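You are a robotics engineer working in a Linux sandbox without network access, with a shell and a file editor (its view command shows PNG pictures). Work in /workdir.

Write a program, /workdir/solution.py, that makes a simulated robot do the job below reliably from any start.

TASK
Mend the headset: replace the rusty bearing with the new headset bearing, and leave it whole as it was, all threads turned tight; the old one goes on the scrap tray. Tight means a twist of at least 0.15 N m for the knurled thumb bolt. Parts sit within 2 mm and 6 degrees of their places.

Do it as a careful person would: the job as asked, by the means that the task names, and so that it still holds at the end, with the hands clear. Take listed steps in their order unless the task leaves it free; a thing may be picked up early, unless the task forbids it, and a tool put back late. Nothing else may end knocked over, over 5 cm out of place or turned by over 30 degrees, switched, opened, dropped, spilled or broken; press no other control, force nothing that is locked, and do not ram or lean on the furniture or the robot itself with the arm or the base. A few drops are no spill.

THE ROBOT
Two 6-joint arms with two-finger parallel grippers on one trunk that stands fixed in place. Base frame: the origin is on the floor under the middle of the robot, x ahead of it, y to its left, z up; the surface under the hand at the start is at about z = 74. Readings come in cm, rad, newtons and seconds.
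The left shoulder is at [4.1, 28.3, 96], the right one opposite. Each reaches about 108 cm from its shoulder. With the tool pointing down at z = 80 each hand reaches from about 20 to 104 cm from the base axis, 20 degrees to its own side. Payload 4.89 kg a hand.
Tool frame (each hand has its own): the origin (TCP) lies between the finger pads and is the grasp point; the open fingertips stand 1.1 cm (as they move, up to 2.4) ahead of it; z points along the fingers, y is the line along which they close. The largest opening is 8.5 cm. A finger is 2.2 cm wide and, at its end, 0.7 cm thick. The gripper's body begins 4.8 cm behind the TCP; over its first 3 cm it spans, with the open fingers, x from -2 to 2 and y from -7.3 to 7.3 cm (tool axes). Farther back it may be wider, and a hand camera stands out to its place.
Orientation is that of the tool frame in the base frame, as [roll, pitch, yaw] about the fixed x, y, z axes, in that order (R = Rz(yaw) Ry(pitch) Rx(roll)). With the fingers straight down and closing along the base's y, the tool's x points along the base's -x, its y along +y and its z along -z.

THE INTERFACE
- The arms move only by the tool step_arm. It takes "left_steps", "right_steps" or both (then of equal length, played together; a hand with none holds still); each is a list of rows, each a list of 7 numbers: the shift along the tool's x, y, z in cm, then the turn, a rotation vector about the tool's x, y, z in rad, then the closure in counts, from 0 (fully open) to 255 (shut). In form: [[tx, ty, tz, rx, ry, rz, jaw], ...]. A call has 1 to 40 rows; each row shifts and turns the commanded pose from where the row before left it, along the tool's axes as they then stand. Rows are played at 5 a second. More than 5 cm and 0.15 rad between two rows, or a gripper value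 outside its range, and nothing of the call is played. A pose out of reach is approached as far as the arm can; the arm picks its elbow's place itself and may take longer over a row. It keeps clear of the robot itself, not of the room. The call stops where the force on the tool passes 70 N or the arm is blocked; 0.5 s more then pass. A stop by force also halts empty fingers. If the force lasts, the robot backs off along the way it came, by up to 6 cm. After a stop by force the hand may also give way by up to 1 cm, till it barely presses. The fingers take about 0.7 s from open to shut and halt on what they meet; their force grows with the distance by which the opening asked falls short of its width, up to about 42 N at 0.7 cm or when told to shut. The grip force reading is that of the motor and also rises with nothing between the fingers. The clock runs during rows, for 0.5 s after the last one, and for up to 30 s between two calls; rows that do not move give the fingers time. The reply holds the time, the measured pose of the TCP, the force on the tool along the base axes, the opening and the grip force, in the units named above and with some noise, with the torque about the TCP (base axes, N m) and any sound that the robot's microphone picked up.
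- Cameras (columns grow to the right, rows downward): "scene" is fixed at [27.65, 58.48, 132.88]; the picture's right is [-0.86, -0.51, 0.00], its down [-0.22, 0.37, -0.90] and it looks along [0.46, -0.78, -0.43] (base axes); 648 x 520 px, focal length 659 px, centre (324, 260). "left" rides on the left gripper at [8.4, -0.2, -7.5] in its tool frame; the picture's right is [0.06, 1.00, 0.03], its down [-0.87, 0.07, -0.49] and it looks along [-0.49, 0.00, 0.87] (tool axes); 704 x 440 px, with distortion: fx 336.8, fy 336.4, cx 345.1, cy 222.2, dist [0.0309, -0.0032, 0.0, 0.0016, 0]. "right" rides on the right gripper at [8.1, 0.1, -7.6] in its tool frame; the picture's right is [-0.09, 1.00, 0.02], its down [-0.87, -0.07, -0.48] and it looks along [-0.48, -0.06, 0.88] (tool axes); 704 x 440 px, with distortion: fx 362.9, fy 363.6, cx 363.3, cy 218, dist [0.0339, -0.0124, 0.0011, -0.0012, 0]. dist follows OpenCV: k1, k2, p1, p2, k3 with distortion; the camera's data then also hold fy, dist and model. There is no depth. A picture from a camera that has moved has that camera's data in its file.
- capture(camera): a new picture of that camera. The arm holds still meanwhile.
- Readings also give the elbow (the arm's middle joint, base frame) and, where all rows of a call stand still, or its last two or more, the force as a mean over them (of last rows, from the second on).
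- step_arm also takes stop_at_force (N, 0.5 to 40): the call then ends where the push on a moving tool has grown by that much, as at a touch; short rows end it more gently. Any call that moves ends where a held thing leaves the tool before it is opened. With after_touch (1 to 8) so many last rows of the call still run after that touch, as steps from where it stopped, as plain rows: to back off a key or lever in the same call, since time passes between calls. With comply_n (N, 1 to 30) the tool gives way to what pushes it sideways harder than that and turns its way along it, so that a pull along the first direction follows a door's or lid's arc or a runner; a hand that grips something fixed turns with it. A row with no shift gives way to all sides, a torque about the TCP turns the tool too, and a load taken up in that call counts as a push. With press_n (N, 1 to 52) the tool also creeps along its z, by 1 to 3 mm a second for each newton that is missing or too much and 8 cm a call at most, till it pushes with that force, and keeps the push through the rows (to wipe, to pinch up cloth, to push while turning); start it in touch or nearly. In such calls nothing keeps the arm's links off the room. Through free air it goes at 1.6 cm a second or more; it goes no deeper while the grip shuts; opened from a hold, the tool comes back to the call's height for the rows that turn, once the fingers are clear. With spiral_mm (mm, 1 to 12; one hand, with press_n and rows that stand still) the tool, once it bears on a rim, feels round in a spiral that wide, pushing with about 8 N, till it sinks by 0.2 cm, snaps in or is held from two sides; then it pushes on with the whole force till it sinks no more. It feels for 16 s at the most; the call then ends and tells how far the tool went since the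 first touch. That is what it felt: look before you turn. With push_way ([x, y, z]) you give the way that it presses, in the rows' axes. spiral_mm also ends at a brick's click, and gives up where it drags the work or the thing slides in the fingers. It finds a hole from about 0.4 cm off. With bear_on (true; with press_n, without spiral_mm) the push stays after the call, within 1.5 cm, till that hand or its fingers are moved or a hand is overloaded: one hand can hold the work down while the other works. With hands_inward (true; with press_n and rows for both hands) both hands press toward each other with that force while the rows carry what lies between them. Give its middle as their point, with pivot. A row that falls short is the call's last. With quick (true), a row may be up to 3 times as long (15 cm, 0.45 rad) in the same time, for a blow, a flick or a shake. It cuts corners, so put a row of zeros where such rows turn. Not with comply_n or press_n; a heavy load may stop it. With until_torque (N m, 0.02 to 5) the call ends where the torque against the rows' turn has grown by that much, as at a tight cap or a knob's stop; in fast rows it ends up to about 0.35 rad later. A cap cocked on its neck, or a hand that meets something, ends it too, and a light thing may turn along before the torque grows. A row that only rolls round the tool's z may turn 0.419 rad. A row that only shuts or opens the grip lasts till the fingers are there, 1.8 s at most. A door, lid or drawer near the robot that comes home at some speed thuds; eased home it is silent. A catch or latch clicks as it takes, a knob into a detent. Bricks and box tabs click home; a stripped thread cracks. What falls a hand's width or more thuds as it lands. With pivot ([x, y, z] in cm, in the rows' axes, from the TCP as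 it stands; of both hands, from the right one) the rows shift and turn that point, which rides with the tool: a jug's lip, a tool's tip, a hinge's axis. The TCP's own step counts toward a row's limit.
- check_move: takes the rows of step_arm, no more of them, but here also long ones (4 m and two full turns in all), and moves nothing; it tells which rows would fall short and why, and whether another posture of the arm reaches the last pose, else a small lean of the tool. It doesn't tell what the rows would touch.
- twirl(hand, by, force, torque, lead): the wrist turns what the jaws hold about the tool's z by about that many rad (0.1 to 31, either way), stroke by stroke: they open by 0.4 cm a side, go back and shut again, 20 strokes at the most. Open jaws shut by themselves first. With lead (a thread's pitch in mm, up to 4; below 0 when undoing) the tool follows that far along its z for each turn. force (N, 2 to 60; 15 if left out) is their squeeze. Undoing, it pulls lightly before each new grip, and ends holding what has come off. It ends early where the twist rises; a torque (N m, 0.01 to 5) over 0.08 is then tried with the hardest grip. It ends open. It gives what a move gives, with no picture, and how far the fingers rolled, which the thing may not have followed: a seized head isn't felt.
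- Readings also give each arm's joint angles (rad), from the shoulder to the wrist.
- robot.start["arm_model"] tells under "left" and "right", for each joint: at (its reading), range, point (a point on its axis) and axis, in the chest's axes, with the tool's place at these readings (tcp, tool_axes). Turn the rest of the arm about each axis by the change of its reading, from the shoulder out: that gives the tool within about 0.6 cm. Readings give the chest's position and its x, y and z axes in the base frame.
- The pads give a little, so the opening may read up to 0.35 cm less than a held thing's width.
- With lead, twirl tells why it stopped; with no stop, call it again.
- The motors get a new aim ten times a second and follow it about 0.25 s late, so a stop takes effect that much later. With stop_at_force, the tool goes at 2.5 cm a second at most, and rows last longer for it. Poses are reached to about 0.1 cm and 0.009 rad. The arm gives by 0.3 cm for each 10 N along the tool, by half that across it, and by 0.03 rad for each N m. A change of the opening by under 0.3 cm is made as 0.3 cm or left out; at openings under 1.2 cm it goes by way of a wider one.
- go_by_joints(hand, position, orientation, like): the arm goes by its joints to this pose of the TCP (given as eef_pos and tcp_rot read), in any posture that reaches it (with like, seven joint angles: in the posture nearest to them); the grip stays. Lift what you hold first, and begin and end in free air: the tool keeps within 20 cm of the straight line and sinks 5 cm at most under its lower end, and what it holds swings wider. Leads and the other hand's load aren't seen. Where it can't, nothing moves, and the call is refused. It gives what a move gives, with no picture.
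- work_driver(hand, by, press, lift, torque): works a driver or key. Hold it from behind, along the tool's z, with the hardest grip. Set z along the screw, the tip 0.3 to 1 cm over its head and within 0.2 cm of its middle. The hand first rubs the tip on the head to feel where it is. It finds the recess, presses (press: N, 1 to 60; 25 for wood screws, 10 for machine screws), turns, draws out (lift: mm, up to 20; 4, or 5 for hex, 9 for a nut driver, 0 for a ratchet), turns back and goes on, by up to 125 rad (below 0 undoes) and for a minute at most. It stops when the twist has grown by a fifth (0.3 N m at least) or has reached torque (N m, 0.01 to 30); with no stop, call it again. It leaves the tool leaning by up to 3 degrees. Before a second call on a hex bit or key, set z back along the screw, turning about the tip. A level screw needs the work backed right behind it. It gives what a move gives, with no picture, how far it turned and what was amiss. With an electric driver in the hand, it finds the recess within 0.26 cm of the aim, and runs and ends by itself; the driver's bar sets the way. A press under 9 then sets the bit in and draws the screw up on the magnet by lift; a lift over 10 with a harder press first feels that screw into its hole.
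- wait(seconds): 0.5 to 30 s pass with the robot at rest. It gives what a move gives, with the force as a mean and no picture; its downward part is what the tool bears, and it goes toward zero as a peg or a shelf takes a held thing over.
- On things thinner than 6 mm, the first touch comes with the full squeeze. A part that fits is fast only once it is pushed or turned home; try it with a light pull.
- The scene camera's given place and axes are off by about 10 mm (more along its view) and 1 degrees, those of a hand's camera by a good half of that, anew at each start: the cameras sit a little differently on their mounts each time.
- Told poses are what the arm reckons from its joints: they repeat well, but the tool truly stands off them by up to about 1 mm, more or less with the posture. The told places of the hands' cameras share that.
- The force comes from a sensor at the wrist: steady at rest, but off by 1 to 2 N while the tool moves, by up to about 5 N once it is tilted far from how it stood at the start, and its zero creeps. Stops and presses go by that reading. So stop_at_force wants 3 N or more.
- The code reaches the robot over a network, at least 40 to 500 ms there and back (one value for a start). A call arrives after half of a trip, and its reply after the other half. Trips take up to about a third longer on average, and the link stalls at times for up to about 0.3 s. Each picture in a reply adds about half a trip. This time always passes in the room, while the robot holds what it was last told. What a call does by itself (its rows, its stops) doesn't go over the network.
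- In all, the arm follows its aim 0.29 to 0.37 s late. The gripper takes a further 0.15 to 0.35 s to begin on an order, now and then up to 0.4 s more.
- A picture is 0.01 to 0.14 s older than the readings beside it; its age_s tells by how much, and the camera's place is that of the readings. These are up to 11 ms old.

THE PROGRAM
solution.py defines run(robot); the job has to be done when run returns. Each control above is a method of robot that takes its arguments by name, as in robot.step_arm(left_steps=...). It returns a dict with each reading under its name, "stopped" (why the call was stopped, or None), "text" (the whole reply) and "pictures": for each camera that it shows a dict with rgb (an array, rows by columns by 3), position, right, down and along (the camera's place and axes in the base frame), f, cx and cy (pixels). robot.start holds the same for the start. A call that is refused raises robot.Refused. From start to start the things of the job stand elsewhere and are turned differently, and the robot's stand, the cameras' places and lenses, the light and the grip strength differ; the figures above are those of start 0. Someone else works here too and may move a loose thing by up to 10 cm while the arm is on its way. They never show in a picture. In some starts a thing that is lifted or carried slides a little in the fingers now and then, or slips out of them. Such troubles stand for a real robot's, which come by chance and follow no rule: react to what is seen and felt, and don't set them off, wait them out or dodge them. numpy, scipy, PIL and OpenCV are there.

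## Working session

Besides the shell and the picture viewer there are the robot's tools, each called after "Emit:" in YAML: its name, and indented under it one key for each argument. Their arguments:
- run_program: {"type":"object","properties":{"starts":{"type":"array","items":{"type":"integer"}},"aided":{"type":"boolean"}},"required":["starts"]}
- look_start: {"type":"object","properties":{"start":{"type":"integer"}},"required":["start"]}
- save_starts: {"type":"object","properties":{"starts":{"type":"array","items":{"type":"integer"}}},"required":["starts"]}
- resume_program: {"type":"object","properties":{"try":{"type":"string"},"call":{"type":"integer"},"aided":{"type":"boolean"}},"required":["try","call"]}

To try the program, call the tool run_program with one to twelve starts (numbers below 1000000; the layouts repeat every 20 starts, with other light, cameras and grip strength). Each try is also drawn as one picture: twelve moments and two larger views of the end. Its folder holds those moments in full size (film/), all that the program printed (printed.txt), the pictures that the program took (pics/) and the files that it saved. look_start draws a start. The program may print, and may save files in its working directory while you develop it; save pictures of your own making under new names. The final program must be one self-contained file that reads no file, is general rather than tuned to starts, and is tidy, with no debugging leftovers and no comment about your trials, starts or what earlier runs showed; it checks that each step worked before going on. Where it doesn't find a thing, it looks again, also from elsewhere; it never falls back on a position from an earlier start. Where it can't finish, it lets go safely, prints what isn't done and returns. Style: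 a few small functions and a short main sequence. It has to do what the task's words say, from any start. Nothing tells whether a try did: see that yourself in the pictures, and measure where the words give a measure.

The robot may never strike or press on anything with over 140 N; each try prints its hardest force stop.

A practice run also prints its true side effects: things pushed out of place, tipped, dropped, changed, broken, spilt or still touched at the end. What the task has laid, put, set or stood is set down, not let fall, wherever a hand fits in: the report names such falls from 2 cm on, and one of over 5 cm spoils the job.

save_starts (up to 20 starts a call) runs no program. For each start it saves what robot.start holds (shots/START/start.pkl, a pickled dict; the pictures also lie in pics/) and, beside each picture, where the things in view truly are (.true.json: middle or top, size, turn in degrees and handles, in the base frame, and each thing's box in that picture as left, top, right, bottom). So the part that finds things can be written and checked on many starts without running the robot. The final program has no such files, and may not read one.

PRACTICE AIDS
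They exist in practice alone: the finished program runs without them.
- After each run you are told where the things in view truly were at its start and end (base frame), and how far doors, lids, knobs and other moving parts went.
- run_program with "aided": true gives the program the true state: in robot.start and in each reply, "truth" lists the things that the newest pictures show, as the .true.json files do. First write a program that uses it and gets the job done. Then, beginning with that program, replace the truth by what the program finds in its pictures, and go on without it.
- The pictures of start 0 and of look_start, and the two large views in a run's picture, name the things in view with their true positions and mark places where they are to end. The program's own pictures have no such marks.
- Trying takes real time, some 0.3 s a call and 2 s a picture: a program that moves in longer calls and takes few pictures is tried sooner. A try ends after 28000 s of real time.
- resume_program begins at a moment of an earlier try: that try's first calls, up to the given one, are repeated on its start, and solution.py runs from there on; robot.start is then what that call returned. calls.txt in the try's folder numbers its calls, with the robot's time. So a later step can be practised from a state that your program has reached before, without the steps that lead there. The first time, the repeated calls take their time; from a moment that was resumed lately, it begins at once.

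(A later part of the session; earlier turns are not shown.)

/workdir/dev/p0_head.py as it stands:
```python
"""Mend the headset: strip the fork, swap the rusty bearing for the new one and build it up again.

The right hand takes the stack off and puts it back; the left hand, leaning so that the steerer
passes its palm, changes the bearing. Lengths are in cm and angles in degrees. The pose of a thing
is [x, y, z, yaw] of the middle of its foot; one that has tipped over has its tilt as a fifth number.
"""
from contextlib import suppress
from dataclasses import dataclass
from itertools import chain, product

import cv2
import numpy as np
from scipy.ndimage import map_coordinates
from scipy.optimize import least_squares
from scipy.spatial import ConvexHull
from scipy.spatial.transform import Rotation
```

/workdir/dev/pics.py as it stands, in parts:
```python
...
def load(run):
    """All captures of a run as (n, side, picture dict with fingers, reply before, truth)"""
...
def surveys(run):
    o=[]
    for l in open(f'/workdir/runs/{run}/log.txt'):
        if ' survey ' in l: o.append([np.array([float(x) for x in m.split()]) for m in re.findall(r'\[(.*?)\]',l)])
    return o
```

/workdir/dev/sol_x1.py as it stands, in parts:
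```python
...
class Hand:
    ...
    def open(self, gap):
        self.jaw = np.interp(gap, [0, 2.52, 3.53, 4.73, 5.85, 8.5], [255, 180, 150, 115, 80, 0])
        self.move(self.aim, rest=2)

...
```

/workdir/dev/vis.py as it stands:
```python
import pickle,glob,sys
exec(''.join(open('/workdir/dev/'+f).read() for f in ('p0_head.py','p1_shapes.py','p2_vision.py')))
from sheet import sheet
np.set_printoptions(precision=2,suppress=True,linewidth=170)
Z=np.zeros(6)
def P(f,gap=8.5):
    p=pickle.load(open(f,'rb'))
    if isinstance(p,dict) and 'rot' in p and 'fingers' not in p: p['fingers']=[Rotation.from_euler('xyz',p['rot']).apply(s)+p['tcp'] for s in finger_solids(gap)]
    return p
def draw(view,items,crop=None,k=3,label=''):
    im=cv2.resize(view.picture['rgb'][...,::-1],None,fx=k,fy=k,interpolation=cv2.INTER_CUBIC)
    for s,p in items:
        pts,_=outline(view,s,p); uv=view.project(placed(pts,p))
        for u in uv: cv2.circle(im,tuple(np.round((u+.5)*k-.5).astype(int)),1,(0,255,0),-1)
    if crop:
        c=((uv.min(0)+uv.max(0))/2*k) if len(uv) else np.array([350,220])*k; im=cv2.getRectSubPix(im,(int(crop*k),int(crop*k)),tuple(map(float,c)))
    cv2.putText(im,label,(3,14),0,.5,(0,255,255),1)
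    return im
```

View /workdir/runs/016_start130/film.png

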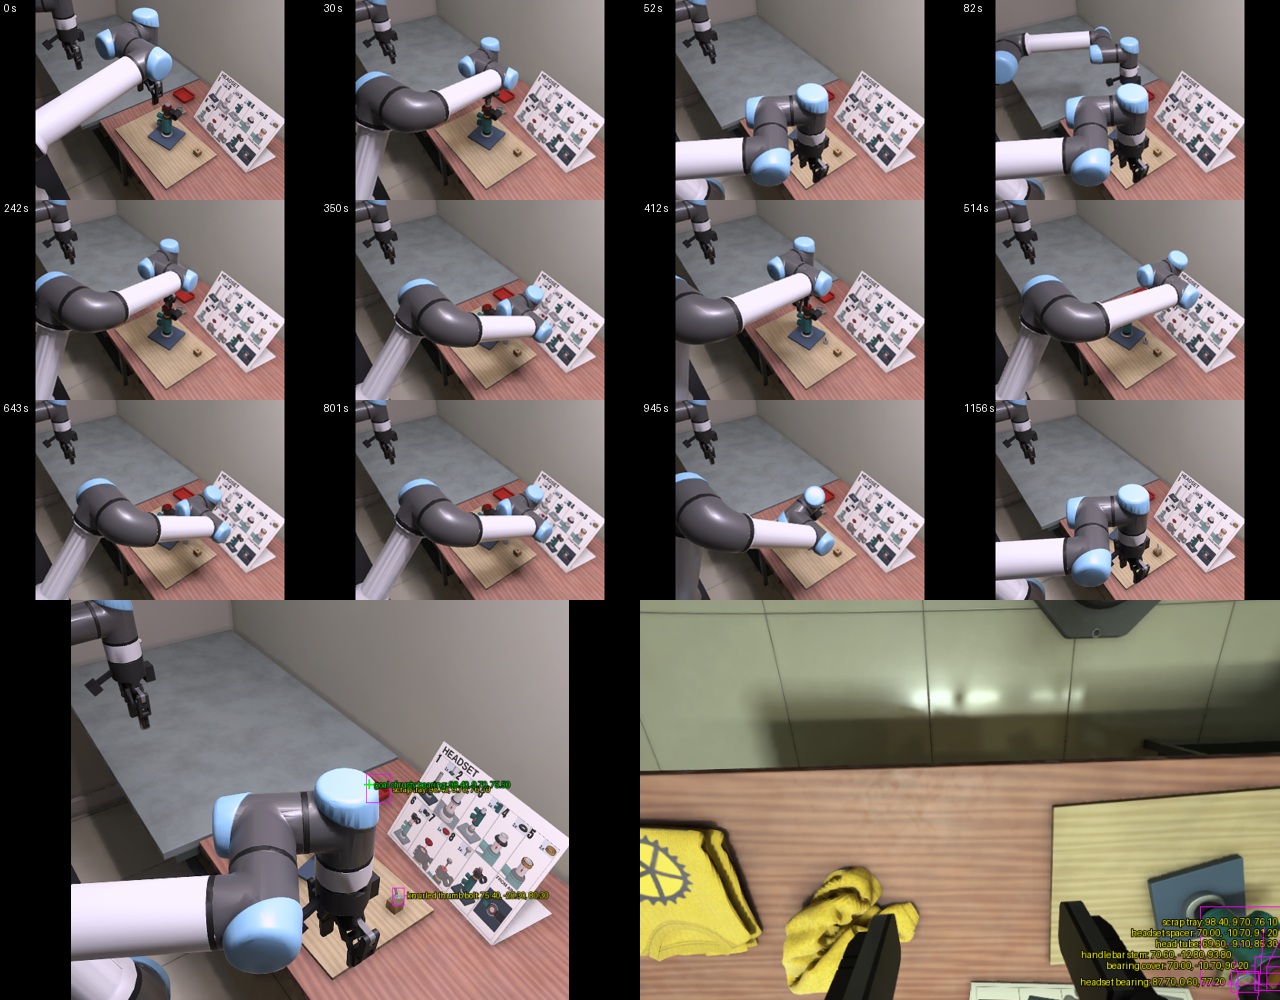

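```bash
cd /workdir && cat runs/016_start125/log.txt | cut -c1-150 | head -110; cat dev/ev.py
```

```text
16 survey [ 0.32  0.03 -0.22 -0.24  0.29  0.03] [ 57.12  -7.49  74.21 -78.77] 0.76
16 board [ 55.44  -8.92  74.21 -93.93] 0.94
20 see 2.50 bolt holder [ 62.3  -25.64  77.21 -78.77] 1.00 
35 survey [-0.34 -0.06  0.57 -0.07 -0.38  0.04] [ 57.1   -7.54  74.12 -78.96] 0.71
42 twirl None -13.81 6 
47 twirl None -12.57 5 
52 twirl it has come off its thread and is still held -12.57 5 
53 hold thumb bolt [ 0.08 -0.02  5.28] 2.52
62 ledge thumb bolt [ 0.01  0.02 -1.03] 
64 down thumb bolt 0 [ 0.06  0.01 -0.02] 
72 grip top cap [ 0. -0.] [-0.03 -0.01  0.01]
73 hold top cap [-0.02 -0.03  3.04] 3.48
80 down top cap 0 [ 0.05  0.12 -0.01] 
89 grip stem [ 0. -0.] [ 0.02 -0.06 -0.04]
90 hold stem [-0.05 -0.03  3.45] 3.89
96 down stem 0 [ 0.04  0.12 -0.02] 
105 grip spacer [ 0. -0.] [-0.02  0.09 -0.01]
106 hold spacer [ 0.06 -0.01  2.47] 3.59
113 down spacer 0 [ 0.06 -0.01 -0.01] 
122 grip bearing cover [ 0. -0.] [-0.03 -0.02 -0.01]
123 hold bearing cover [-0.01 -0.04  2.25] 4.66
130 down bearing cover 0 [0.09 0.03 0.02] 
139 grip head tube [ 0. -0.] [ 0.02  0.03 -0.  ]
140 hold head tube [ 0.01  0.03 10.22] 4.81
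143 TROUBLE the head tube slipped out of the hand 
146 follow [-0.   -0.03  0.   -0.  ] 0.92
150 grip head tube [ 0. -0.] [-0.04 -0.03 -0.  ]
151 hold head tube [-0.05 -0.06 10.17] 4.81
154 TROUBLE the head tube slipped out of the hand 
156 follow [ 0.04 -0.03  0.    0.03] 0.92
160 grip head tube [ 0. -0.] [ 0.03 -0.01 -0.05]
161 hold head tube [-0.01 -0.01 10.16] 4.77
167 down head tube 0 [-0.    0.03  0.18] 
173 see 24 new bearing [ 76.91   3.48  74.92 -78.96] 0.64 
175 see 24 scrap tray [ 88.54   7.95  72.92 -29.6 ] 0.80 
181 grip rusty bearing [ 0. 39.] [ 0.02  0.01 -0.03]
182 hold rusty bearing [ 1.06 -0.03  2.45] 2.81
186 see 24 scrap tray [ 88.52   7.97  72.92 -29.55] 0.84 
187 see 3 rusty bearing [ 87.7    6.    73.32 -29.55] 0.11 
187 see 3 rusty bearing [ 88.42   5.8   72.92 -29.55] 0.11 
187 see 3 rusty bearing [91.    8.93 75.2  44.46 34.  ] 0.33 
187 see 24 scrap tray [ 88.52   7.97  72.92 -29.55] 0.84 
188 see 3 rusty bearing [ 87.98   5.83  73.32 -29.55] 0.12 
188 see 3 rusty bearing [ 88.31   5.88  72.92 -29.55] 0.12 
188 see 3 rusty bearing [92.2   9.41 73.92 43.05 46.  ] 0.41 
190 see 24 scrap tray [ 88.49   8.01  72.92 -29.43] 0.85 
191 see 3 rusty bearing [ 86.69   6.13  73.32 -29.43] 0.18 
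191 see 3 rusty bearing [ 86.71   6.24  72.92 -29.43] 0.19 
191 see 3 rusty bearing [  91.08    8.37   74.72 -170.78   34.  ] 0.20 
191 see 24 scrap tray [ 88.49   8.01  72.92 -29.43] 0.85 
192 see 3 rusty bearing [ 86.36   6.33  73.32 -29.43] 0.20 
192 see 3 rusty bearing [ 86.52   6.34  72.92 -29.43] 0.20 
192 see 3 rusty bearing [86.13  5.15 73.52 72.65 42.24] 0.20 
194 see 24 scrap tray [ 88.51   7.97  72.92 -29.78] 0.84 
195 see 3 rusty bearing [ 85.44   8.35  73.32 -29.78] 0.22 
195 see 3 rusty bearing [ 85.81   8.41  72.92 -29.78] 0.24 
195 see 3 rusty bearing [91.33  9.47 73.92 50.58 46.  ] 0.73 
199 see 2.50 new bearing [ 76.85   3.57  74.92 -78.96] 1.00 
207 grip new bearing [ 0. 39.] [-0.03 -0.   -0.07]
208 hold new bearing [ 0.97 -0.01  2.42] 4.07
217 ledge new bearing [-0.07  0.03 -0.96] 
219 down new bearing 0 [-0.03  0.01 -0.04] 
227 see 2.50 head tube [ 43.81 -25.87  74.21 -68.91] 0.97 
232 grip head tube [10. -0.] [-0.    0.   -0.04]
233 hold head tube [ 0.02  0.05 10.17] 4.81
235 TROUBLE the head tube slipped out of the hand 
238 follow [ 0.03  0.01  0.   -0.  ] 0.91
242 see 2.50 head tube [ 43.91 -26.45  74.21 -68.11] 0.98 
247 grip head tube [11. -0.] [-0.03 -0.02 -0.01]
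248 hold head tube [-0.03 -0.05 10.2 ] 4.81
256 ledge head tube [-0.03 -0.   -0.93] 
260 ledge head tube [ 0.02 -0.02 -1.01] 
265 ledge head tube [-0.03 -0.03 -0.04] 
266 spiral head tube [ 0.03 -0.12 -0.07] 
272 ledge head tube [ 0.06 -0.09 -0.07] 
273 spiral head tube [-0.02  0.08 -0.09] 
274 TROUBLE the head tube does not go on 
279 down head tube 0 [0.02 0.05 0.03] 
284 follow [ 0.05 -0.04  0.    0.03] 0.91
288 see 2.50 head tube [ 43.8  -25.81  74.21 -78.96] 0.95 
293 grip head tube [-0. -0.] [ 0.03  0.01 -0.  ]
294 hold head tube [-0.01  0.03 10.21] 4.81
302 ledge head tube [ 0.03 -0.03 -0.94] 
307 ledge head tube [ 0.03  0.02 -0.02] 
308 spiral head tube [ 0.09 -0.14 -5.83] 
313 ledge head tube [-0.   -0.07  0.07] 
314 spiral head tube [-0.04 -0.2   0.02] 
320 ledge head tube [ 0.06 -0.06  0.04] 
321 spiral head tube [-0.05 -0.18  0.02] 
322 TROUBLE the head tube does not go on 
327 down head tube 0 [-0.05 -0.03  0.12] 
332 follow [ 0.04 -0.05  0.    0.  ] 0.91
336 see 2.50 head tube [ 43.63 -25.78  74.21 -70.46] 0.89 
341 grip head tube [ 8. -0.] [-0.02 -0.03  0.03]
342 hold head tube [-0.05  0.03 10.25] 4.81
350 ledge head tube [-0.02 -0.02 -1.05] 
354 ledge head tube [-0.02  0.   -1.  ] 
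359 ledge head tube [-0.03 -0.01 -0.03] 
360 spiral head tube [-0.   -0.11 -0.03] 
366 ledge head tube [ 0.05 -0.05 -0.01] 
367 spiral head tube [-0.04 -0.09 -0.04] 
368 TROUBLE the head tube does not go on 
373 down head tube 0 [ 0.   -0.    0.03] 
378 follow [ 0.1  -0.03  0.   -0.02] 0.91
382 see 2.50 head tube [ 43.8  -25.89  74.21 -78.44] 0.95 
387 grip head tube [ 0. -0.] [0.01 0.   0.05]
388 hold head tube [ 0.   -0.01 10.26] 4.81
396 ledge head tube [ 0.06  0.   -0.99] 
401 ledge head tube [-0.01 -0.01 -0.27] 
402 spiral head tube [ 0.03 -0.07 -5.96] 
import pickle,sys,numpy as np
def show(run,a,b,side=None):
    ev=pickle.load(open(f'runs/{run}/events.pkl','rb'))
    for e in ev:
        if a<=e[0]<=b:
            n,name,kw,r,_=e
            s=side or ('left' if 'left_steps' in kw or kw.get('hand')=='left' or kw.get('camera')=='left' else 'right')
            rows=kw.get(s+'_steps')
            k={k:v for k,v in kw.items() if not k.endswith('_steps') and k not in('hand','camera')}
            d=''
            if rows: R=np.array(rows); d=f'{len(R)}r {np.round(R[:,:6].sum(0),2).tolist()} j{R[-1,6]:.0f}'
            print(n,r.get('clock'),name,s[0],d,k,r.get(s+'_eef_pos'),r.get(s+'_contact_force'),r.get(s+'_moment'),r.get(s+'_finger_gap'),(r.get('stopped') or '')[:150])
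if __name__=='__main__': show(sys.argv[1],int(sys.argv[2]),int(sys.argv[3]))
```

```bash
cd /workdir && python3 dev/ev.py 016_start125 139 168 | cut -c1-260; python3 dev/ev.py 016_start125 232 236 | cut -c1-260; echo; python3 dev/ev.py 016_start130 53 59 | cut -c1-260; cat dev/pics.py; ls runs/016_start130/pics | head -30; tail -30 runs/016_start130/log.txt | cut -c1-120
```

```text
139 497.7 step_arm r 1r [0.01, 0.0, 0.21, 0.0, 0.0, 0.0] j69 {'stop_at_force': 6} [57.14, -7.46, 89.17] [0.5, 0.0, 0.9] [-0.02, 0.08, 0.0] 6.25 
140 499.9 step_arm r 3r [0.0, 0.0, 0.0, 0.0, 0.0, 0.0] j255 {} [57.13, -7.45, 89.18] [0.8, 0.0, 1.0] [-0.01, 0.12, 0.0] 4.81 
141 502.1 step_arm r 6r [0.0, -0.0, -1.5, 0.0, 0.0, 0.0] j255 {'stop_at_force': 22} [57.05, -7.49, 90.63] [0.1, -0.4, -2.5] [0.03, 0.02, -0.02] 4.81 
142 504.0 step_arm r 11r [0.04, -0.02, -16.28, 0.0, 0.0, 0.0] j255 {} [57.1, -7.46, 98.16] [0.8, -0.1, 0.2] [0.0, 0.13, -0.03] 1.85 stopped in row 6 (right hand): the held thing left the tool; the commanded pose is now the measured one
143 506.4 step_arm r 3r [0.0, 0.0, 0.0, 0.0, 0.0, 0.0] j69 {} [57.1, -7.46, 98.17] [0.6, -0.1, -0.2] [0.0, 0.1, -0.02] 6.22 
144 507.6 step_arm r 1r [0.0, -0.01, -1.54, 0.0, 0.0, 0.0] j69 {} [57.1, -7.46, 99.71] [0.3, 0.0, -0.2] [-0.01, 0.04, -0.02] 6.22 
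145 509.1 step_arm r 2r [0.03, -0.02, -1.5, -0.0, -0.0, 0.0] j69 {} [57.09, -7.47, 101.23] [0.3, 0.0, 0.6] [0.0, 0.05, -0.02] 6.22 
146 None capture r  {} None None None None 
147 511.2 step_arm r 3r [0.0, 0.0, 0.0, 0.0, 0.0, 0.0] j69 {} [57.1, -7.47, 101.22] [0.0, 0.4, 0.5] [-0.06, 0.0, -0.02] 6.22 
148 517.0 step_arm r 24r [0.01, -0.0, 11.65, -0.0, -0.0, 0.0] j69 {'stop_at_force': 6} [57.09, -7.49, 89.48] [0.0, 0.4, 0.9] [-0.07, 0.01, 0.01] 6.22 
149 518.2 step_arm r 1r [0.0, -0.02, 0.15, 0.0, 0.0, 0.0] j69 {'stop_at_force': 6} [57.14, -7.43, 89.31] [0.2, -0.5, 0.7] [0.06, 0.02, 0.0] 6.22 
150 519.4 step_arm r 1r [0.03, 0.01, 0.17, -0.0, 0.0, 0.0] j69 {'stop_at_force': 6} [57.08, -7.52, 89.17] [0.3, -0.2, 0.6] [0.02, 0.04, 0.0] 6.22 
151 522.3 step_arm r 3r [0.0, 0.0, 0.0, 0.0, 0.0, 0.0] j255 {} [57.06, -7.52, 89.13] [0.9, 0.2, 1.3] [-0.05, 0.15, 0.01] 4.81 
152 524.5 step_arm r 6r [0.0, -0.0, -1.5, 0.0, 0.0, 0.0] j255 {'stop_at_force': 22} [57.13, -7.47, 90.61] [-1.0, 0.4, -2.0] [0.05, 0.01, -0.02] 4.81 
153 527.1 step_arm r 11r [0.04, -0.01, -16.25, 0.0, 0.0, 0.0] j255 {} [57.14, -7.46, 102.89] [0.3, 0.3, -0.2] [-0.06, 0.05, -0.01] 0.37 stopped in row 9 (right hand): the held thing left the tool; the commanded pose is now the measured one
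154 529.6 step_arm r 3r [0.0, 0.0, 0.0, 0.0, 0.0, 0.0] j69 {} [57.14, -7.45, 102.9] [0.2, 0.3, -0.3] [-0.06, 0.04, -0.01] 6.25 
155 531.0 step_arm r 2r [0.03, 0.02, 1.69, 0.0, -0.0, 0.0] j69 {} [57.07, -7.52, 101.24] [0.0, -0.6, 1.4] [0.08, 0.01, 0.01] 6.25 
156 None capture r  {} None None None None 
157 533.1 step_arm r 3r [0.0, 0.0, 0.0, 0.0, 0.0, 0.0] j69 {} [57.08, -7.51, 101.25] [-0.4, -0.2, 1.0] [0.03, -0.05, 0.01] 6.25 
158 538.9 step_arm r 24r [-0.01, -0.05, 11.67, 0.0, -0.0, 0.0] j69 {'stop_at_force': 6} [57.12, -7.49, 89.45] [0.3, -0.2, 1.0] [0.02, 0.04, 0.01] 6.25 
159 540.1 step_arm r 1r [-0.0, -0.0, 0.14, 0.0, -0.0, 0.0] j69 {'stop_at_force': 6} [57.15, -7.48, 89.31] [0.1, -0.1, 0.3] [0.0, 0.02, 0.02] 6.25 
160 541.3 step_arm r 1r [0.0, 0.01, 0.17, 0.0, -0.0, 0.0] j69 {'stop_at_force': 6} [57.15, -7.5, 89.12] [0.7, 0.4, 0.9] [-0.06, 0.11, 0.01] 6.25 
161 543.6 step_arm r 3r [0.0, 0.0, 0.0, 0.0, 0.0, 0.0] j255 {} [57.13, -7.5, 89.12] [0.7, -0.1, 0.8] [0.0, 0.11, 0.01] 4.77 
162 545.8 step_arm r 6r [0.0, 0.0, -1.5, 0.0, 0.0, 0.0] j255 {'stop_at_force': 22} [57.1, -7.5, 90.62] [0.1, 0.4, -2.5] [-0.08, 0.01, -0.01] 4.77 
163 549.0 step_arm r 11r [0.02, 0.02, -16.24, 0.0, 0.0, 0.0] j255 {} [57.05, -7.54, 106.94] [0.1, -0.5, -2.7] [0.04, 0.02, -0.03] 4.77 
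164 551.6 step_arm r 8r [15.39, 16.67, 0.06, 0.0, -0.0, 0.0] j255 {} [43.69, -25.8, 106.81] [1.3, 0.0, -2.1] [-0.02, 0.2, 0.0] 4.77 
165 554.0 step_arm r 7r [0.06, -0.01, 18.97, -0.0, 0.0, -0.0] j255 {} [43.72, -25.81, 87.84] [0.0, -0.9, -1.7] [0.1, 0.01, 0.02] 4.77 
166 556.2 step_arm r 6r [0.0, -0.0, 2.99, 0.0, 0.0, 0.0] j255 {'stop_at_force': 8} [43.69, -25.86, 84.87] [0.9, -0.5, -1.8] [0.05, 0.13, 0.01] 4.77 
167 558.6 step_arm r 17r [0.0, -0.0, 1.5, 0.0, 0.0, 0.0] j255 {'stop_at_force': 4} [43.74, -25.85, 84.55] [0.6, -0.3, -2.0] [0.01, 0.09, 0.0] 4.77 stopped in row 8 (right hand): the force on the tool changed by as much as was asked; the commanded pose now lies
168 560.6 step_arm r 3r [0.0, 0.0, 0.0, 0.0, 0.0, 0.0] j82 {} [43.75, -25.85, 84.57] [1.1, -0.5, -0.1] [0.07, 0.16, 0.0] 5.81 
232 719.3 step_arm r 1r [-0.01, 0.01, 0.18, 0.0, 0.0, -0.0] j69 {'stop_at_force': 6} [43.81, -25.87, 84.38] [0.5, -0.2, 0.7] [0.0, 0.07, 0.0] 6.22 
233 721.5 step_arm r 3r [0.0, 0.0, 0.0, 0.0, 0.0, 0.0] j255 {} [43.81, -25.88, 84.38] [-0.2, -0.4, 0.8] [0.03, -0.02, 0.0] 4.81 
234 723.6 step_arm r 6r [-0.0, -0.01, -1.5, 0.0, 0.0, 0.0] j255 {'stop_at_force': 22} [43.77, -25.91, 85.91] [0.0, -0.2, -0.1] [0.02, 0.0, -0.02] 1.15 stopped in row 6 (right hand): the held thing left the tool; the commanded pose is now the measured one
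235 726.0 step_arm r 3r [0.0, 0.0, 0.0, 0.0, 0.0, 0.0] j69 {} [43.77, -25.91, 85.93] [-0.9, -0.4, 0.1] [0.04, -0.12, -0.02] 6.14 
236 728.8 step_arm r 9r [-0.04, -0.08, -13.79, 0.0, 0.0, 0.0] j69 {} [43.78, -25.96, 99.65] [0.5, 0.6, 0.2] [-0.09, 0.08, -0.02] 6.14 

53 295.9 step_arm r 3r [0.0, 0.0, 0.0, 0.0, 0.0, 0.0] j255 {} [70.0, -10.68, 100.15] [-0.8, -0.2, -0.4] [0.04, -0.12, -0.02] 2.53 
54 299.4 step_arm r 13r [0.02, -0.0, -2.5, 0.0, 0.0, 0.0] j255 {'stop_at_force': 18} [69.97, -10.69, 102.67] [-0.5, 0.6, -0.6] [-0.07, -0.07, -0.02] 2.53 
55 None check_move r 2r [9.11, 16.21, 20.97, -0.0, -0.01, 1.05] j255 {} None None None None 
56 300.9 step_arm r 1r [0.01, -0.0, -0.99, 0.0, 0.0, 0.0] j255 {} [69.98, -10.68, 103.62] [-0.7, 0.3, -0.6] [-0.02, -0.11, -0.01] 2.53 
57 303.3 step_arm r 9r [14.67, 10.02, 0.02, -0.0, -0.01, 1.05] j255 {} [75.02, -28.52, 103.68] [-0.4, 0.5, 0.3] [-0.04, -0.07, -0.02] 0.0 stopped in row 9 (right hand): the held thing left the tool; the commanded pose is now the measured one
58 305.4 step_arm r 3r [0.0, 0.0, 0.0, 0.0, 0.0, 0.0] j139 {} [75.03, -28.53, 103.67] [-0.9, 0.5, 0.4] [-0.03, -0.14, -0.03] 3.87 
59 307.8 step_arm r 7r [-18.5, -0.2, 0.67, -0.0, 0.0, 0.01] j139 {} [70.01, -10.73, 103.06] [-0.3, -0.2, 0.4] [0.05, -0.06, -0.03] 3.87 
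import pickle,glob,json,re
from vis import *
def load(run):
    """All captures of a run as (n, side, picture dict with fingers, reply before, truth)"""
    ev=pickle.load(open(f'/workdir/runs/{run}/events.pkl','rb'))
    files=sorted((f for f in glob.glob(f'/workdir/runs/{run}/pics/*.png') if '/000_' not in f),key=lambda f:int(f.split('/')[-1].split('_')[0]))
    out=[];k=0
    for n,name,kw,r,cams in ev:
        if name!='capture': last=r; continue
        s=kw['camera']; p=dict(cams[s]); p['rgb']=cv2.imread(files[k])[...,::-1].copy(); k+=1
        A=Rotation.from_euler('xyz',last[s+'_tcp_rot']).as_matrix()
        p['fingers']=p['hidden']=[q@A.T+last[s+'_eef_pos'] for q in finger_solids(last[s+'_finger_gap'])]
        out.append((n,s,p,last,{t['name']:t for t in r.get('truth',[])}))
    return out
def surveys(run):
    o=[]
    for l in open(f'/workdir/runs/{run}/log.txt'):
        if ' survey ' in l: o.append([np.array([float(x) for x in m.split()]) for m in re.findall(r'\[(.*?)\]',l)])
    return o
000_left.json
000_left.png
000_right.json
000_right.png
000_scene.json
000_scene.png
003_right.json
003_right.png
006_right.json
006_right.png
008_right.json
008_right.png
011_right.json
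011_right.png
013_right.json
013_right.png
026_right.json
026_right.png
031_left.json
031_left.png
034_left.json
034_left.png
037_left.json
037_left.png
039_left.json
039_left.png
076_right.json
076_right.png
081_right.json
081_right.png
291 see 24 thumb bolt [ 74.94 -20.19  76.03 -73.9 ] 1.00 
296 see 2.50 thumb bolt [ 75.93 -22.13  76.03 -73.9 ] 0.38 
296 see 2.50 thumb bolt [ 75.93 -22.13  76.03 -73.9 ] 0.38 
296 see 2.50 thumb bolt [  76.19  -20.06   76.31 -132.36   71.  ] 0.25 
296 see 24 thumb bolt [ 65.27  -9.55  77.59 -43.35  71.  ] 0.73 
300 NEED the way down is not free
303 see 24 thumb bolt [ 75.66 -19.67  76.03 -73.9 ] 1.00 
307 see 2.50 thumb bolt [ 76.09 -21.94  76.03 -73.9 ] 0.33 
307 see 2.50 thumb bolt [ 76.09 -21.94  76.03 -73.9 ] 0.33 
307 see 2.50 thumb bolt [ 73.37 -17.13  76.31 -58.64  71.  ] 0.55 
307 see 24 thumb bolt [ 75.66 -19.67  76.03 -73.9 ] 1.00 
312 see 2.50 thumb bolt [ 76.13 -21.97  76.03 -73.9 ] 0.31 
312 see 2.50 thumb bolt [ 76.13 -21.97  76.03 -73.9 ] 0.31 
312 see 2.50 thumb bolt [ 73.39 -17.15  76.31 -58.7   71.  ] 0.64 
317 grip thumb bolt [15. 32.] [ 0.1  -0.03  0.  ]
318 hold thumb bolt [-2.63  0.03  4.6 ] 2.53
319 NEED the thumb bolt is not held straight
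319 TROUBLE the thumb bolt is not held straight 
327 ledge thumb bolt [-0.07 -0.12 -1.03] 
329 down thumb bolt 0 [-0.03 -0.08  0.87] 
331 down thumb bolt 12 [0.01 0.06 0.61] 
333 down thumb bolt 18 [-0.06 -0.04  0.59] 
333 TROUBLE the thumb bolt does not go home 
335 down thumb bolt 0 [-0.05 -0.03  0.59] 
337 down thumb bolt 12 [-0.02 -0.04  0.59] 
339 down thumb bolt 18 [-0.04 -0.1   0.59] 
339 TROUBLE the thumb bolt does not go home 
343 down thumb bolt 0 [-0.03 -0.08  0.59] 
345 down thumb bolt 12 [-0.04 -0.05  0.59] 
347 down thumb bolt 18 [-0.03 -0.05  0.59] 
```

```bash
cd /workdir && cat > dev/slips.py <<'E'
import pickle,glob,sys,numpy as np
tot=0
for d in sorted(glob.glob('runs/*')):
    if d[5:8] not in sys.argv[1:]: continue
    try: ev=pickle.load(open(d+'/events.pkl','rb'))
    except Exception: continue
    tot+=1; last={}
    for n,name,kw,r,*_ in ev:
        s='left' if 'left_steps' in kw else 'right'
        if 'left the tool' in str(r.get('stopped')):
            print(d[5:],n,s,'gap before',last.get(s+'_finger_gap'),'from',last.get(s+'_eef_pos'),'to',r[s+'_eef_pos'],{k:v for k,v in kw.items() if not k.endswith('steps')})
        if s+'_finger_gap' in r: last=r
print(tot)
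E
python3 dev/slips.py 006 007 009 010 016; cat dev/vis.py | head -40; cat dev/slides.py
```

```text
007_start40 181 left gap before 4.03 from [94.14, 8.33, 100.86] to [94.16, 8.32, 99.14] {}
007_start58 97 right gap before 3.89 from [59.03, -6.0, 101.32] to [43.81, -6.84, 101.31] {}
010_start80 166 left gap before 4.04 from [62.48, -6.92, 99.96] to [84.22, 3.59, 99.97] {}
010_start81 228 right gap before 3.32 from [52.78, -23.33, 91.09] to [52.82, -23.34, 91.14] {}
010_start83 304 right gap before 3.88 from [45.5, -17.56, 79.16] to [45.54, -17.54, 85.24] {}
010_start85 230 right gap before 3.48 from [57.0, -7.55, 91.3] to [56.99, -7.54, 91.31] {}
010_start89 227 right gap before 3.48 from [54.39, -4.06, 91.76] to [54.43, -4.04, 91.78] {}
010_start91 240 right gap before 3.4 from [65.74, -8.22, 91.0] to [65.72, -8.21, 91.02] {}
010_start91 323 right gap before 3.48 from [63.36, -23.72, 79.46] to [63.34, -23.67, 99.76] {}
010_start93 238 right gap before 3.4 from [62.42, -6.38, 90.26] to [62.31, -6.52, 90.58] {'stop_at_force': 6}
010_start95 92 right gap before 3.88 from [46.77, -7.94, 101.52] to [46.88, -7.87, 82.59] {}
010_start96 234 right gap before 3.17 from [67.98, -7.59, 91.52] to [67.95, -7.6, 91.73] {'stop_at_force': 6}
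010_start97 230 right gap before 3.31 from [53.82, -9.77, 90.71] to [53.66, -9.83, 91.38] {'stop_at_force': 6}
010_start99 232 right gap before 3.39 from [50.71, -21.76, 91.21] to [50.72, -21.77, 91.22] {}
016_start121 247 right gap before 3.4 from [52.95, -23.29, 91.77] to [52.79, -23.27, 93.38] {}
016_start122 291 right gap before 3.6 from [47.95, -3.96, 99.96] to [64.52, -9.81, 100.08] {}
016_start124 238 right gap before 3.43 from [50.69, -10.68, 90.9] to [50.63, -10.67, 92.23] {}
016_start125 142 right gap before 4.81 from [57.05, -7.49, 90.63] to [57.1, -7.46, 98.16] {}
016_start125 153 right gap before 4.81 from [57.13, -7.47, 90.61] to [57.14, -7.46, 102.89] {}
016_start125 234 right gap before 4.81 from [43.81, -25.88, 84.38] to [43.77, -25.91, 85.91] {'stop_at_force': 22}
016_start126 236 right gap before 3.36 from [60.84, -10.7, 92.11] to [60.88, -10.62, 93.59] {}
016_start128 235 right gap before 3.4 from [60.56, -4.81, 91.56] to [60.47, -4.86, 92.99] {}
016_start129 236 right gap before 3.43 from [54.41, -4.06, 92.16] to [54.34, -4.08, 93.57] {}
016_start130 57 right gap before 2.53 from [69.98, -10.68, 103.62] to [75.02, -28.52, 103.68] {}
016_start131 128 right gap before 4.68 from [49.35, 6.58, 100.09] to [49.44, 6.5, 81.1] {}
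016_start131 251 right gap before 3.45 from [65.8, -8.19, 91.42] to [65.76, -8.2, 92.56] {}
42
import pickle,glob,sys
exec(''.join(open('/workdir/dev/'+f).read() for f in ('p0_head.py','p1_shapes.py','p2_vision.py')))
from sheet import sheet
np.set_printoptions(precision=2,suppress=True,linewidth=170)
Z=np.zeros(6)
def P(f,gap=8.5):
    p=pickle.load(open(f,'rb'))
    if isinstance(p,dict) and 'rot' in p and 'fingers' not in p: p['fingers']=[Rotation.from_euler('xyz',p['rot']).apply(s)+p['tcp'] for s in finger_solids(gap)]
    return p
def draw(view,items,crop=None,k=3,label=''):
    im=cv2.resize(view.picture['rgb'][...,::-1],None,fx=k,fy=k,interpolation=cv2.INTER_CUBIC)
    for s,p in items:
        pts,_=outline(view,s,p); uv=view.project(placed(pts,p))
        for u in uv: cv2.circle(im,tuple(np.round((u+.5)*k-.5).astype(int)),1,(0,255,0),-1)
    if crop:
        c=((uv.min(0)+uv.max(0))/2*k) if len(uv) else np.array([350,220])*k; im=cv2.getRectSubPix(im,(int(crop*k),int(crop*k)),tuple(map(float,c)))
    cv2.putText(im,label,(3,14),0,.5,(0,255,255),1)
    return im
import pickle,sys,glob,numpy as np
from scipy.spatial.transform import Rotation as R
for d in sys.argv[1:]:
    ev=pickle.load(open(f'{d}/events.pkl','rb')); prev={}
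    for n,name,kw,r,_ in ev:
        if name=='capture' or not r.get('truth'): continue
        for s in('left','right'):
            p=np.array(r[s+'_eef_pos']); A=R.from_euler('xyz',r[s+'_tcp_rot']).as_matrix(); g=r[s+'_finger_gap']
            held=r[s+'_grasp_force']>15 and g>2
            T={t['name']:t for t in r['truth'] if 'centre' in t}
            was=prev.get(s)
            if was and was[0] in T and 'stop_at_force' not in kw and 'press_n' not in kw and name=='step_arm' and s+'_steps' in kw and kw[s+'_steps'][-1][6]==255 or was and was[0] in T and kw.get('stop_at_force')==30:
                t=T[was[0]]; q=(np.array(t['centre'])-p)@A
                if np.linalg.norm(q-was[1])>0.2 or abs(t['tilt']-was[2])>2: print(d[5:],n,s[0],was[0],np.round(q-was[1],2),'tilt',was[2],t['tilt'],'gap',g,t['centre'],np.round(np.array(kw[s+'_steps'])[:,:3].sum(0),1),(r['stopped'] or '')[:90],r.get('sound',''))
            prev[s]=None
            if held:
                W={'top cap':3.47,'handlebar stem':3.89,'headset spacer':3.61,'bearing cover':4.68,'head tube':4.8,'rusty bearing':4.08,'headset bearing':4.08,'knurled thumb bolt':2.5}
                c=[(abs(W[k]-g)*20+np.linalg.norm(np.array(t['centre'])-p)*.2,k) for k,t in T.items() if k in W and abs(W[k]-g)<.2 and np.linalg.norm(np.array(t['centre'])-p)<8]
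                if c: k=min(c)[1]; prev[s]=(k,(np.array(T[k]['centre'])-p)@A,T[k]['tilt'])
```

```bash
cd /workdir/dev && cat sheet.py && cat > t3.py <<'E'
from pics import *
P=load('016_start130'); S=surveys('016_start130')
ims=[]
for n,s,p,last,T in P:
    if n in(67,71,87,92,111,126):
        im=p['rgb'][...,::-1].copy(); cv2.putText(im,str(n),(3,14),0,.5,(0,255,255),1); ims.append(im)
cv2.imwrite('/tmp/a.png',np.vstack([np.hstack(ims[i:i+2]) for i in(0,2,4)]))
E
python3 t3.py
```

```text
import sys,cv2,numpy as np,pickle
def load(f):
    return cv2.cvtColor(pickle.load(open(f,'rb'))['rgb'],cv2.COLOR_RGB2BGR) if f.endswith('pkl') else cv2.imread(f)
def sheet(ims,cols,out='tmp/a.jpg',scale=1):
    h=max(i.shape[0] for i in ims);w=max(i.shape[1] for i in ims)
    rows=-(-len(ims)//cols);m=np.zeros((rows*h,cols*w,3),np.uint8)
    for k,i in enumerate(ims): m[k//cols*h:k//cols*h+i.shape[0],k%cols*w:k%cols*w+i.shape[1]]=i
    cv2.imwrite(out,cv2.resize(m,None,fx=scale,fy=scale,interpolation=cv2.INTER_AREA if scale<1 else cv2.INTER_CUBIC),[cv2.IMWRITE_JPEG_QUALITY,92])
if __name__=='__main__':
    sheet([load(f) for f in sys.argv[3:]],int(sys.argv[1]),scale=float(sys.argv[2]))
```

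View /tmp/a.png

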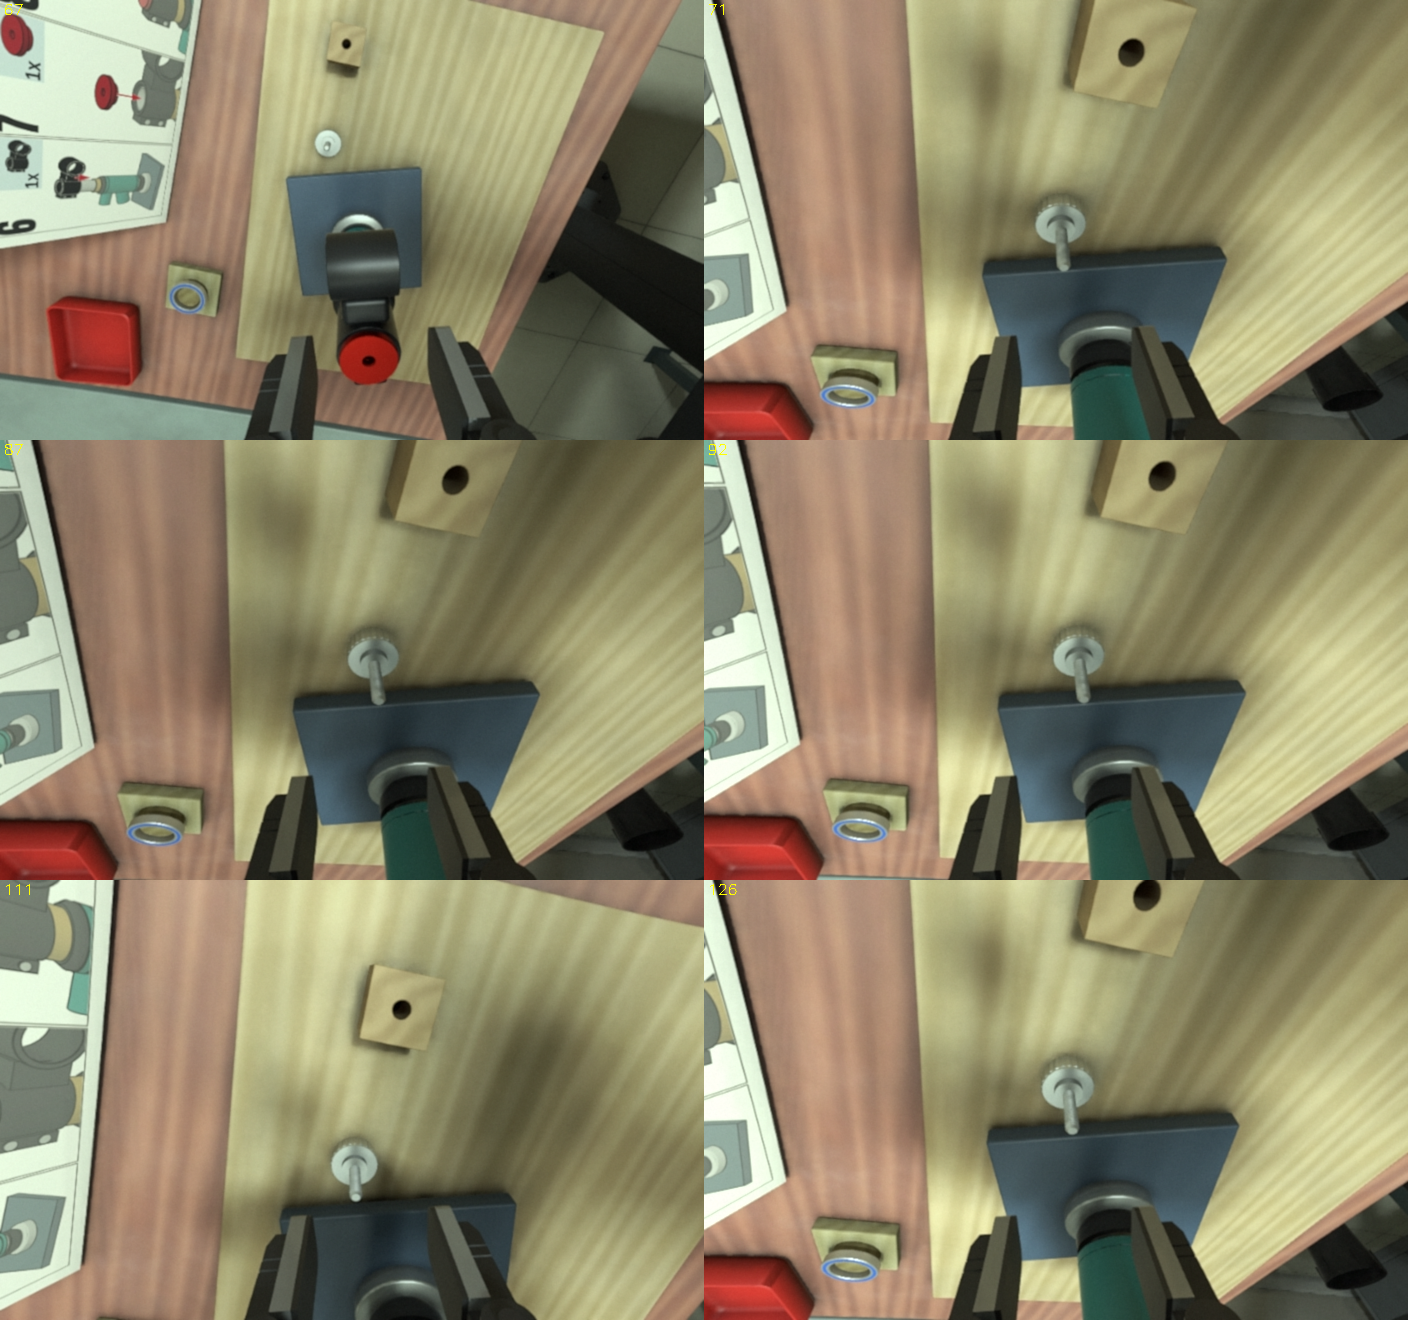

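```bash
cd /workdir && python3 dev/slides.py runs/007* runs/009* runs/010* 2>&1 | cut -c1-130 | head -30; grep -n -A32 "TROUBLE the spacer slipped" runs/016_start122/log.txt | cut -c1-110 | head -24; grep -A8 "TROUBLE" runs/016_start131/log.txt | cut -c1-110; cat dev/resume.py dev/p8_drop.py
```

```text
007_start40 180 l rusty bearing [0.27 0.08 0.22] tilt 0 3 gap 4.03 [94.7, 8.3, 98.2] [-18.7  26.2  14.6]  
007_start40 181 l rusty bearing [10.27  2.33 17.21] tilt 3 41 gap 0.65 [97.9, 9.6, 76.6] [13.7  0.  17.6] stopped in row 1 (left h
007_start41 97 r handlebar stem [0.03 0.01 0.1 ] tilt 0 4 gap 3.88 [39.2, -28.3, 100.2] [-0.3 14.4 -0. ]  
007_start47 52 r knurled thumb bolt [0.2  0.11 0.05] tilt 2 1 gap 2.52 [59.5, -10.0, 99.3] [0. 0. 0.]  
007_start47 53 r knurled thumb bolt [-0.18 -0.13 -0.08] tilt 1 1 gap 2.52 [67.9, -27.5, 99.1] [ 10.6 -13.4   0.3]  
007_start47 133 r bearing cover [-0.01  0.02  0.03] tilt 0 3 gap 4.68 [59.6, -10.1, 97.6] [ 0.   0.  -7.2]  
007_start52 176 l rusty bearing [0.04 0.07 0.03] tilt 0 3 gap 4.08 [55.7, -5.8, 98.5] [-10.    0.  -12.8]  
007_start58 97 r handlebar stem [-1.13  2.25 22.49] tilt 0 0 gap 0.0 [41.6, -7.9, 77.3] [ 0.2 15.2 -0. ] stopped in row 5 (right h
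009_start61 275 r head tube [ 0.06 -0.03  1.13] tilt 0 0 gap 4.88 [52.5, -21.7, 84.6] [ 0.   0.  -1.5]  
009_start65 275 r head tube [-0.17 -0.05  1.05] tilt 0 0 gap 4.77 [56.7, -5.8, 85.4] [ 0.   0.  -1.5]  
009_start65 276 r bearing cover [ 0.01 -0.26  0.11] tilt 37 38 gap 4.8 [57.1, -7.9, 104.1] [ 0.   0.  -7.3]  
009_start66 257 r head tube [0.07 0.02 1.1 ] tilt 0 0 gap 4.67 [60.9, -8.9, 84.6] [ 0.   0.  -1.5]  
009_start68 257 r head tube [-0.01 -0.03  1.06] tilt 0 0 gap 4.84 [60.7, -3.2, 85.0] [ 0.   0.  -1.5]  
010_start80 166 l rusty bearing [18.25 -4.67 14.59] tilt 0 152 gap 0.0 [77.8, 1.1, 75.0] [-18.9  26.4  14.8] stopped in row 7 (lef
010_start81 139 r head tube [0.28 0.02 0.03] tilt 0 3 gap 4.8 [38.8, -40.3, 102.0] [15.1 17.4  0. ]  
010_start81 205 r head tube [0.13 0.09 0.13] tilt 0 2 gap 4.8 [38.9, -40.8, 101.9] [  0.   -0.2 -21. ]  
010_start83 304 r handlebar stem [0.22 0.07 7.58] tilt 0 0 gap 0.0 [45.7, -19.8, 76.2] [ -0.   0. -21.] stopped in row 5 (right ha
010_start91 323 r top cap [ 0.29  0.58 21.8 ] tilt 0 2 gap 2.18 [63.2, -24.0, 75.6] [  0.   -0.1 -21. ] stopped in row 14 (right h
010_start95 54 r knurled thumb bolt [-0.    0.24 -0.01] tilt 1 1 gap 2.51 [61.9, 0.2, 99.1] [0. 0. 0.]  
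010_start95 92 r handlebar stem [-2.29  0.61  3.58] tilt 0 0 gap 0.0 [46.3, -7.8, 77.6] [ 0. -0. 19.] stopped in row 7 (right hand
62:292 TROUBLE the spacer slipped out of the hand 
63-295 follow [ 0.02 -0.01  0.    0.  ] 0.86
64-299 grip spacer [ 0. -0.] [ 0.03 -0.05  0.05]
65-300 hold spacer [0.   0.   2.53] 2.80
66-301 TROUBLE the spacer was not gripped 
67-304 follow [ 0.05 -0.04  0.   -0.01] 0.84
68-306 see 24 spacer [ 56.18  -6.63  75.04 -90.68] 0.46 
69-306 see 24 spacer [ 56.18  -6.63  75.04 -90.68] 0.46 
70-306 see 24 spacer [  56.43   -6.67   75.25 -178.65   27.73] 0.95 
71-310 see 2.50 spacer [  56.37   -6.54   75.04 -178.65] 0.45 
72-310 see 2.50 spacer [  56.56   -6.75   75.6  -181.06   27.74] 0.99 
73-318 grip spacer [-90.  28.] [ 0.02 -0.   -0.02]
74-319 hold spacer [0.04 0.01 2.45] 3.60
75-320 NEED the spacer is not held straight
76-320 TROUBLE the spacer is not held straight 
77-326 down spacer 0 [ 0.03  0.03 -0.07] 
78-331 follow [0.07 0.01 0.   0.01] 0.91
79-335 see 2.50 spacer [ 48.04  -3.83  75.04 -90.68] 0.90 
80-340 grip spacer [ 0. -0.] [-0.   -0.06 -0.06]
81-341 hold spacer [0.04 0.03 2.42] 3.60
82-350 ledge spacer [-0.01 -0.04 -0.97] 
83-352 down spacer 0 [-0.01 -0.03  0.04] 
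84-360 twist head tube [ 0.16 -0.08  0.    0.42  0.74] [-0.06 -0.12  0.   -1.63  0.53]
85-364 see 2.50 stem [ 48.99 -12.35  75.04 -90.83] 0.85 
129 TROUBLE the bearing cover slipped out of the hand 
132 follow [-0.04  0.01  0.   -0.06] 0.89
136 see 2.50 bearing cover [ 49.35   6.52  75.31 -66.34] 0.96 
141 grip bearing cover [ 0. -0.] [-0.02  0.05  0.01]
142 hold bearing cover [0.01 0.   2.27] 4.68
146 down bearing cover 0 [ 0.03 -0.02 -0.02] 
155 grip head tube [ 0. -0.] [-0.01  0.02  0.01]
156 hold head tube [ 0.06 -0.03 10.23] 4.80
162 down head tube 0 [0.04 0.01 0.01] 
"""usage: resume.py RUN CALL 'python body' -> appends a preamble that restores the state from the log"""
import sys,re,pickle,numpy as np
run,call,body=sys.argv[1],int(sys.argv[2]),sys.argv[3]
L=open(f'/workdir/runs/{run}/log.txt').read().split('\n')
v=lambda l:[[float(x) for x in m.split()] for m in re.findall(r'(?<!T)\[(.*?)\]',l)]
sv=[v(l) for l in L if ' survey ' in l]; board=v([l for l in L if ' board ' in l][-1])[0]; hole=v([l for l in L if 'bolt holder' in l][0])[0]
open('/workdir/solution.py','a').write(f'''

def mend(left, right):
    (right.fix, right.stand), (left.fix, left.stand) = [map(np.array, s) for s in {sv}]
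    right.heading, left.heading = right.stand[3] + 180, -22
    right.board = np.array({board})
    right.board[:2] += np.array({hole})[:2] - rest_of(right, THUMB_BOLT)[:2]
    left.board = right.board
    left.jaw = right.jaw = 80
    places = right.places
    places.update({{part: seat_of(right, part) for part in (THUMB_BOLT, *STACK, OLD_BEARING)}})
    def parked(*parts): places.update({{part: rest_of(right, part) for part in parts}})
    def lost(hand, part): places[part] = np.r_[hand.place[:2], hand.stand[2:]]
    {body}
''')

# practice harness: lets parts go in mid-carry, to rehearse the recovery
_rng = [None]; _plan = {}; _odds = {}
_step, _hold = Hand.step, Hand.hold
def _holding(self, part, foot, load_axes):
    _hold(self, part, foot, load_axes)
    if _rng[0] is None:
        _rng[0] = np.random.default_rng(int(abs(self.stand[:3]).sum() * 1e4))
        _odds.update(ODDS(_rng[0]))
    fresh = _plan.get('last') is not part
    _plan['left'] = _rng[0].uniform(3, 70 if part.lean else 48) if fresh and _rng[0].random() < _odds.get(part.shape.name, 0) else None
    if fresh: _plan['last'] = None
def _stepping(self, rows, **options):
    if self.load and _plan.get('left') is not None and not options:
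        way = np.cumsum(np.linalg.norm(np.array(rows, float)[:, :3], axis=1))
        if way[-1] > _plan['left']:
            k = int(np.searchsorted(way, _plan['left'])); _plan['left'] = None; _plan['last'] = part = self.load
            wide = float(np.interp(part.width + 1.5, [0, 2.52, 3.53, 4.73, 5.85, 8.5], [255, 180, 150, 115, 80, 0]))
            full = [[*map(float, r), 255.0 if i < k - 2 else wide] for i, r in enumerate(rows[:k + 2])] + [[0] * 6 + [wide]] * 4
            self.robot.step_arm(**{self.side + '_steps': full})
            up = (3 * UP @ self.axes).tolist()
            self.note(self.robot.step_arm(**{self.side + '_steps': [[*up, 0, 0, 0, wide]] * 2}))
            LOG('DROP', part.shape.name, self.place - self.stand[:3] - 6 * UP, TRUTH(self, part))
            return _step(self, [[0] * 6] * 3)
        _plan['left'] -= way[-1]
    _step(self, rows, **options)
Hand.step, Hand.hold = _stepping, _holding
def ODDS(rng):
    kind = rng.integers(3)
    return [{'thumb bolt': 1.0, 'top cap': 0.5, 'spacer': 0.5}, {'top cap': 0.7, 'spacer': 0.7, 'bearing cover': 0.7, 'stem': 0.4, 'rusty bearing': 1, 'new bearing': 1, 'head tube': 0.3}, {'rusty bearing': 1, 'new bearing': 1, 'head tube': 0.3, 'bearing cover': 0.5}][kind]
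```

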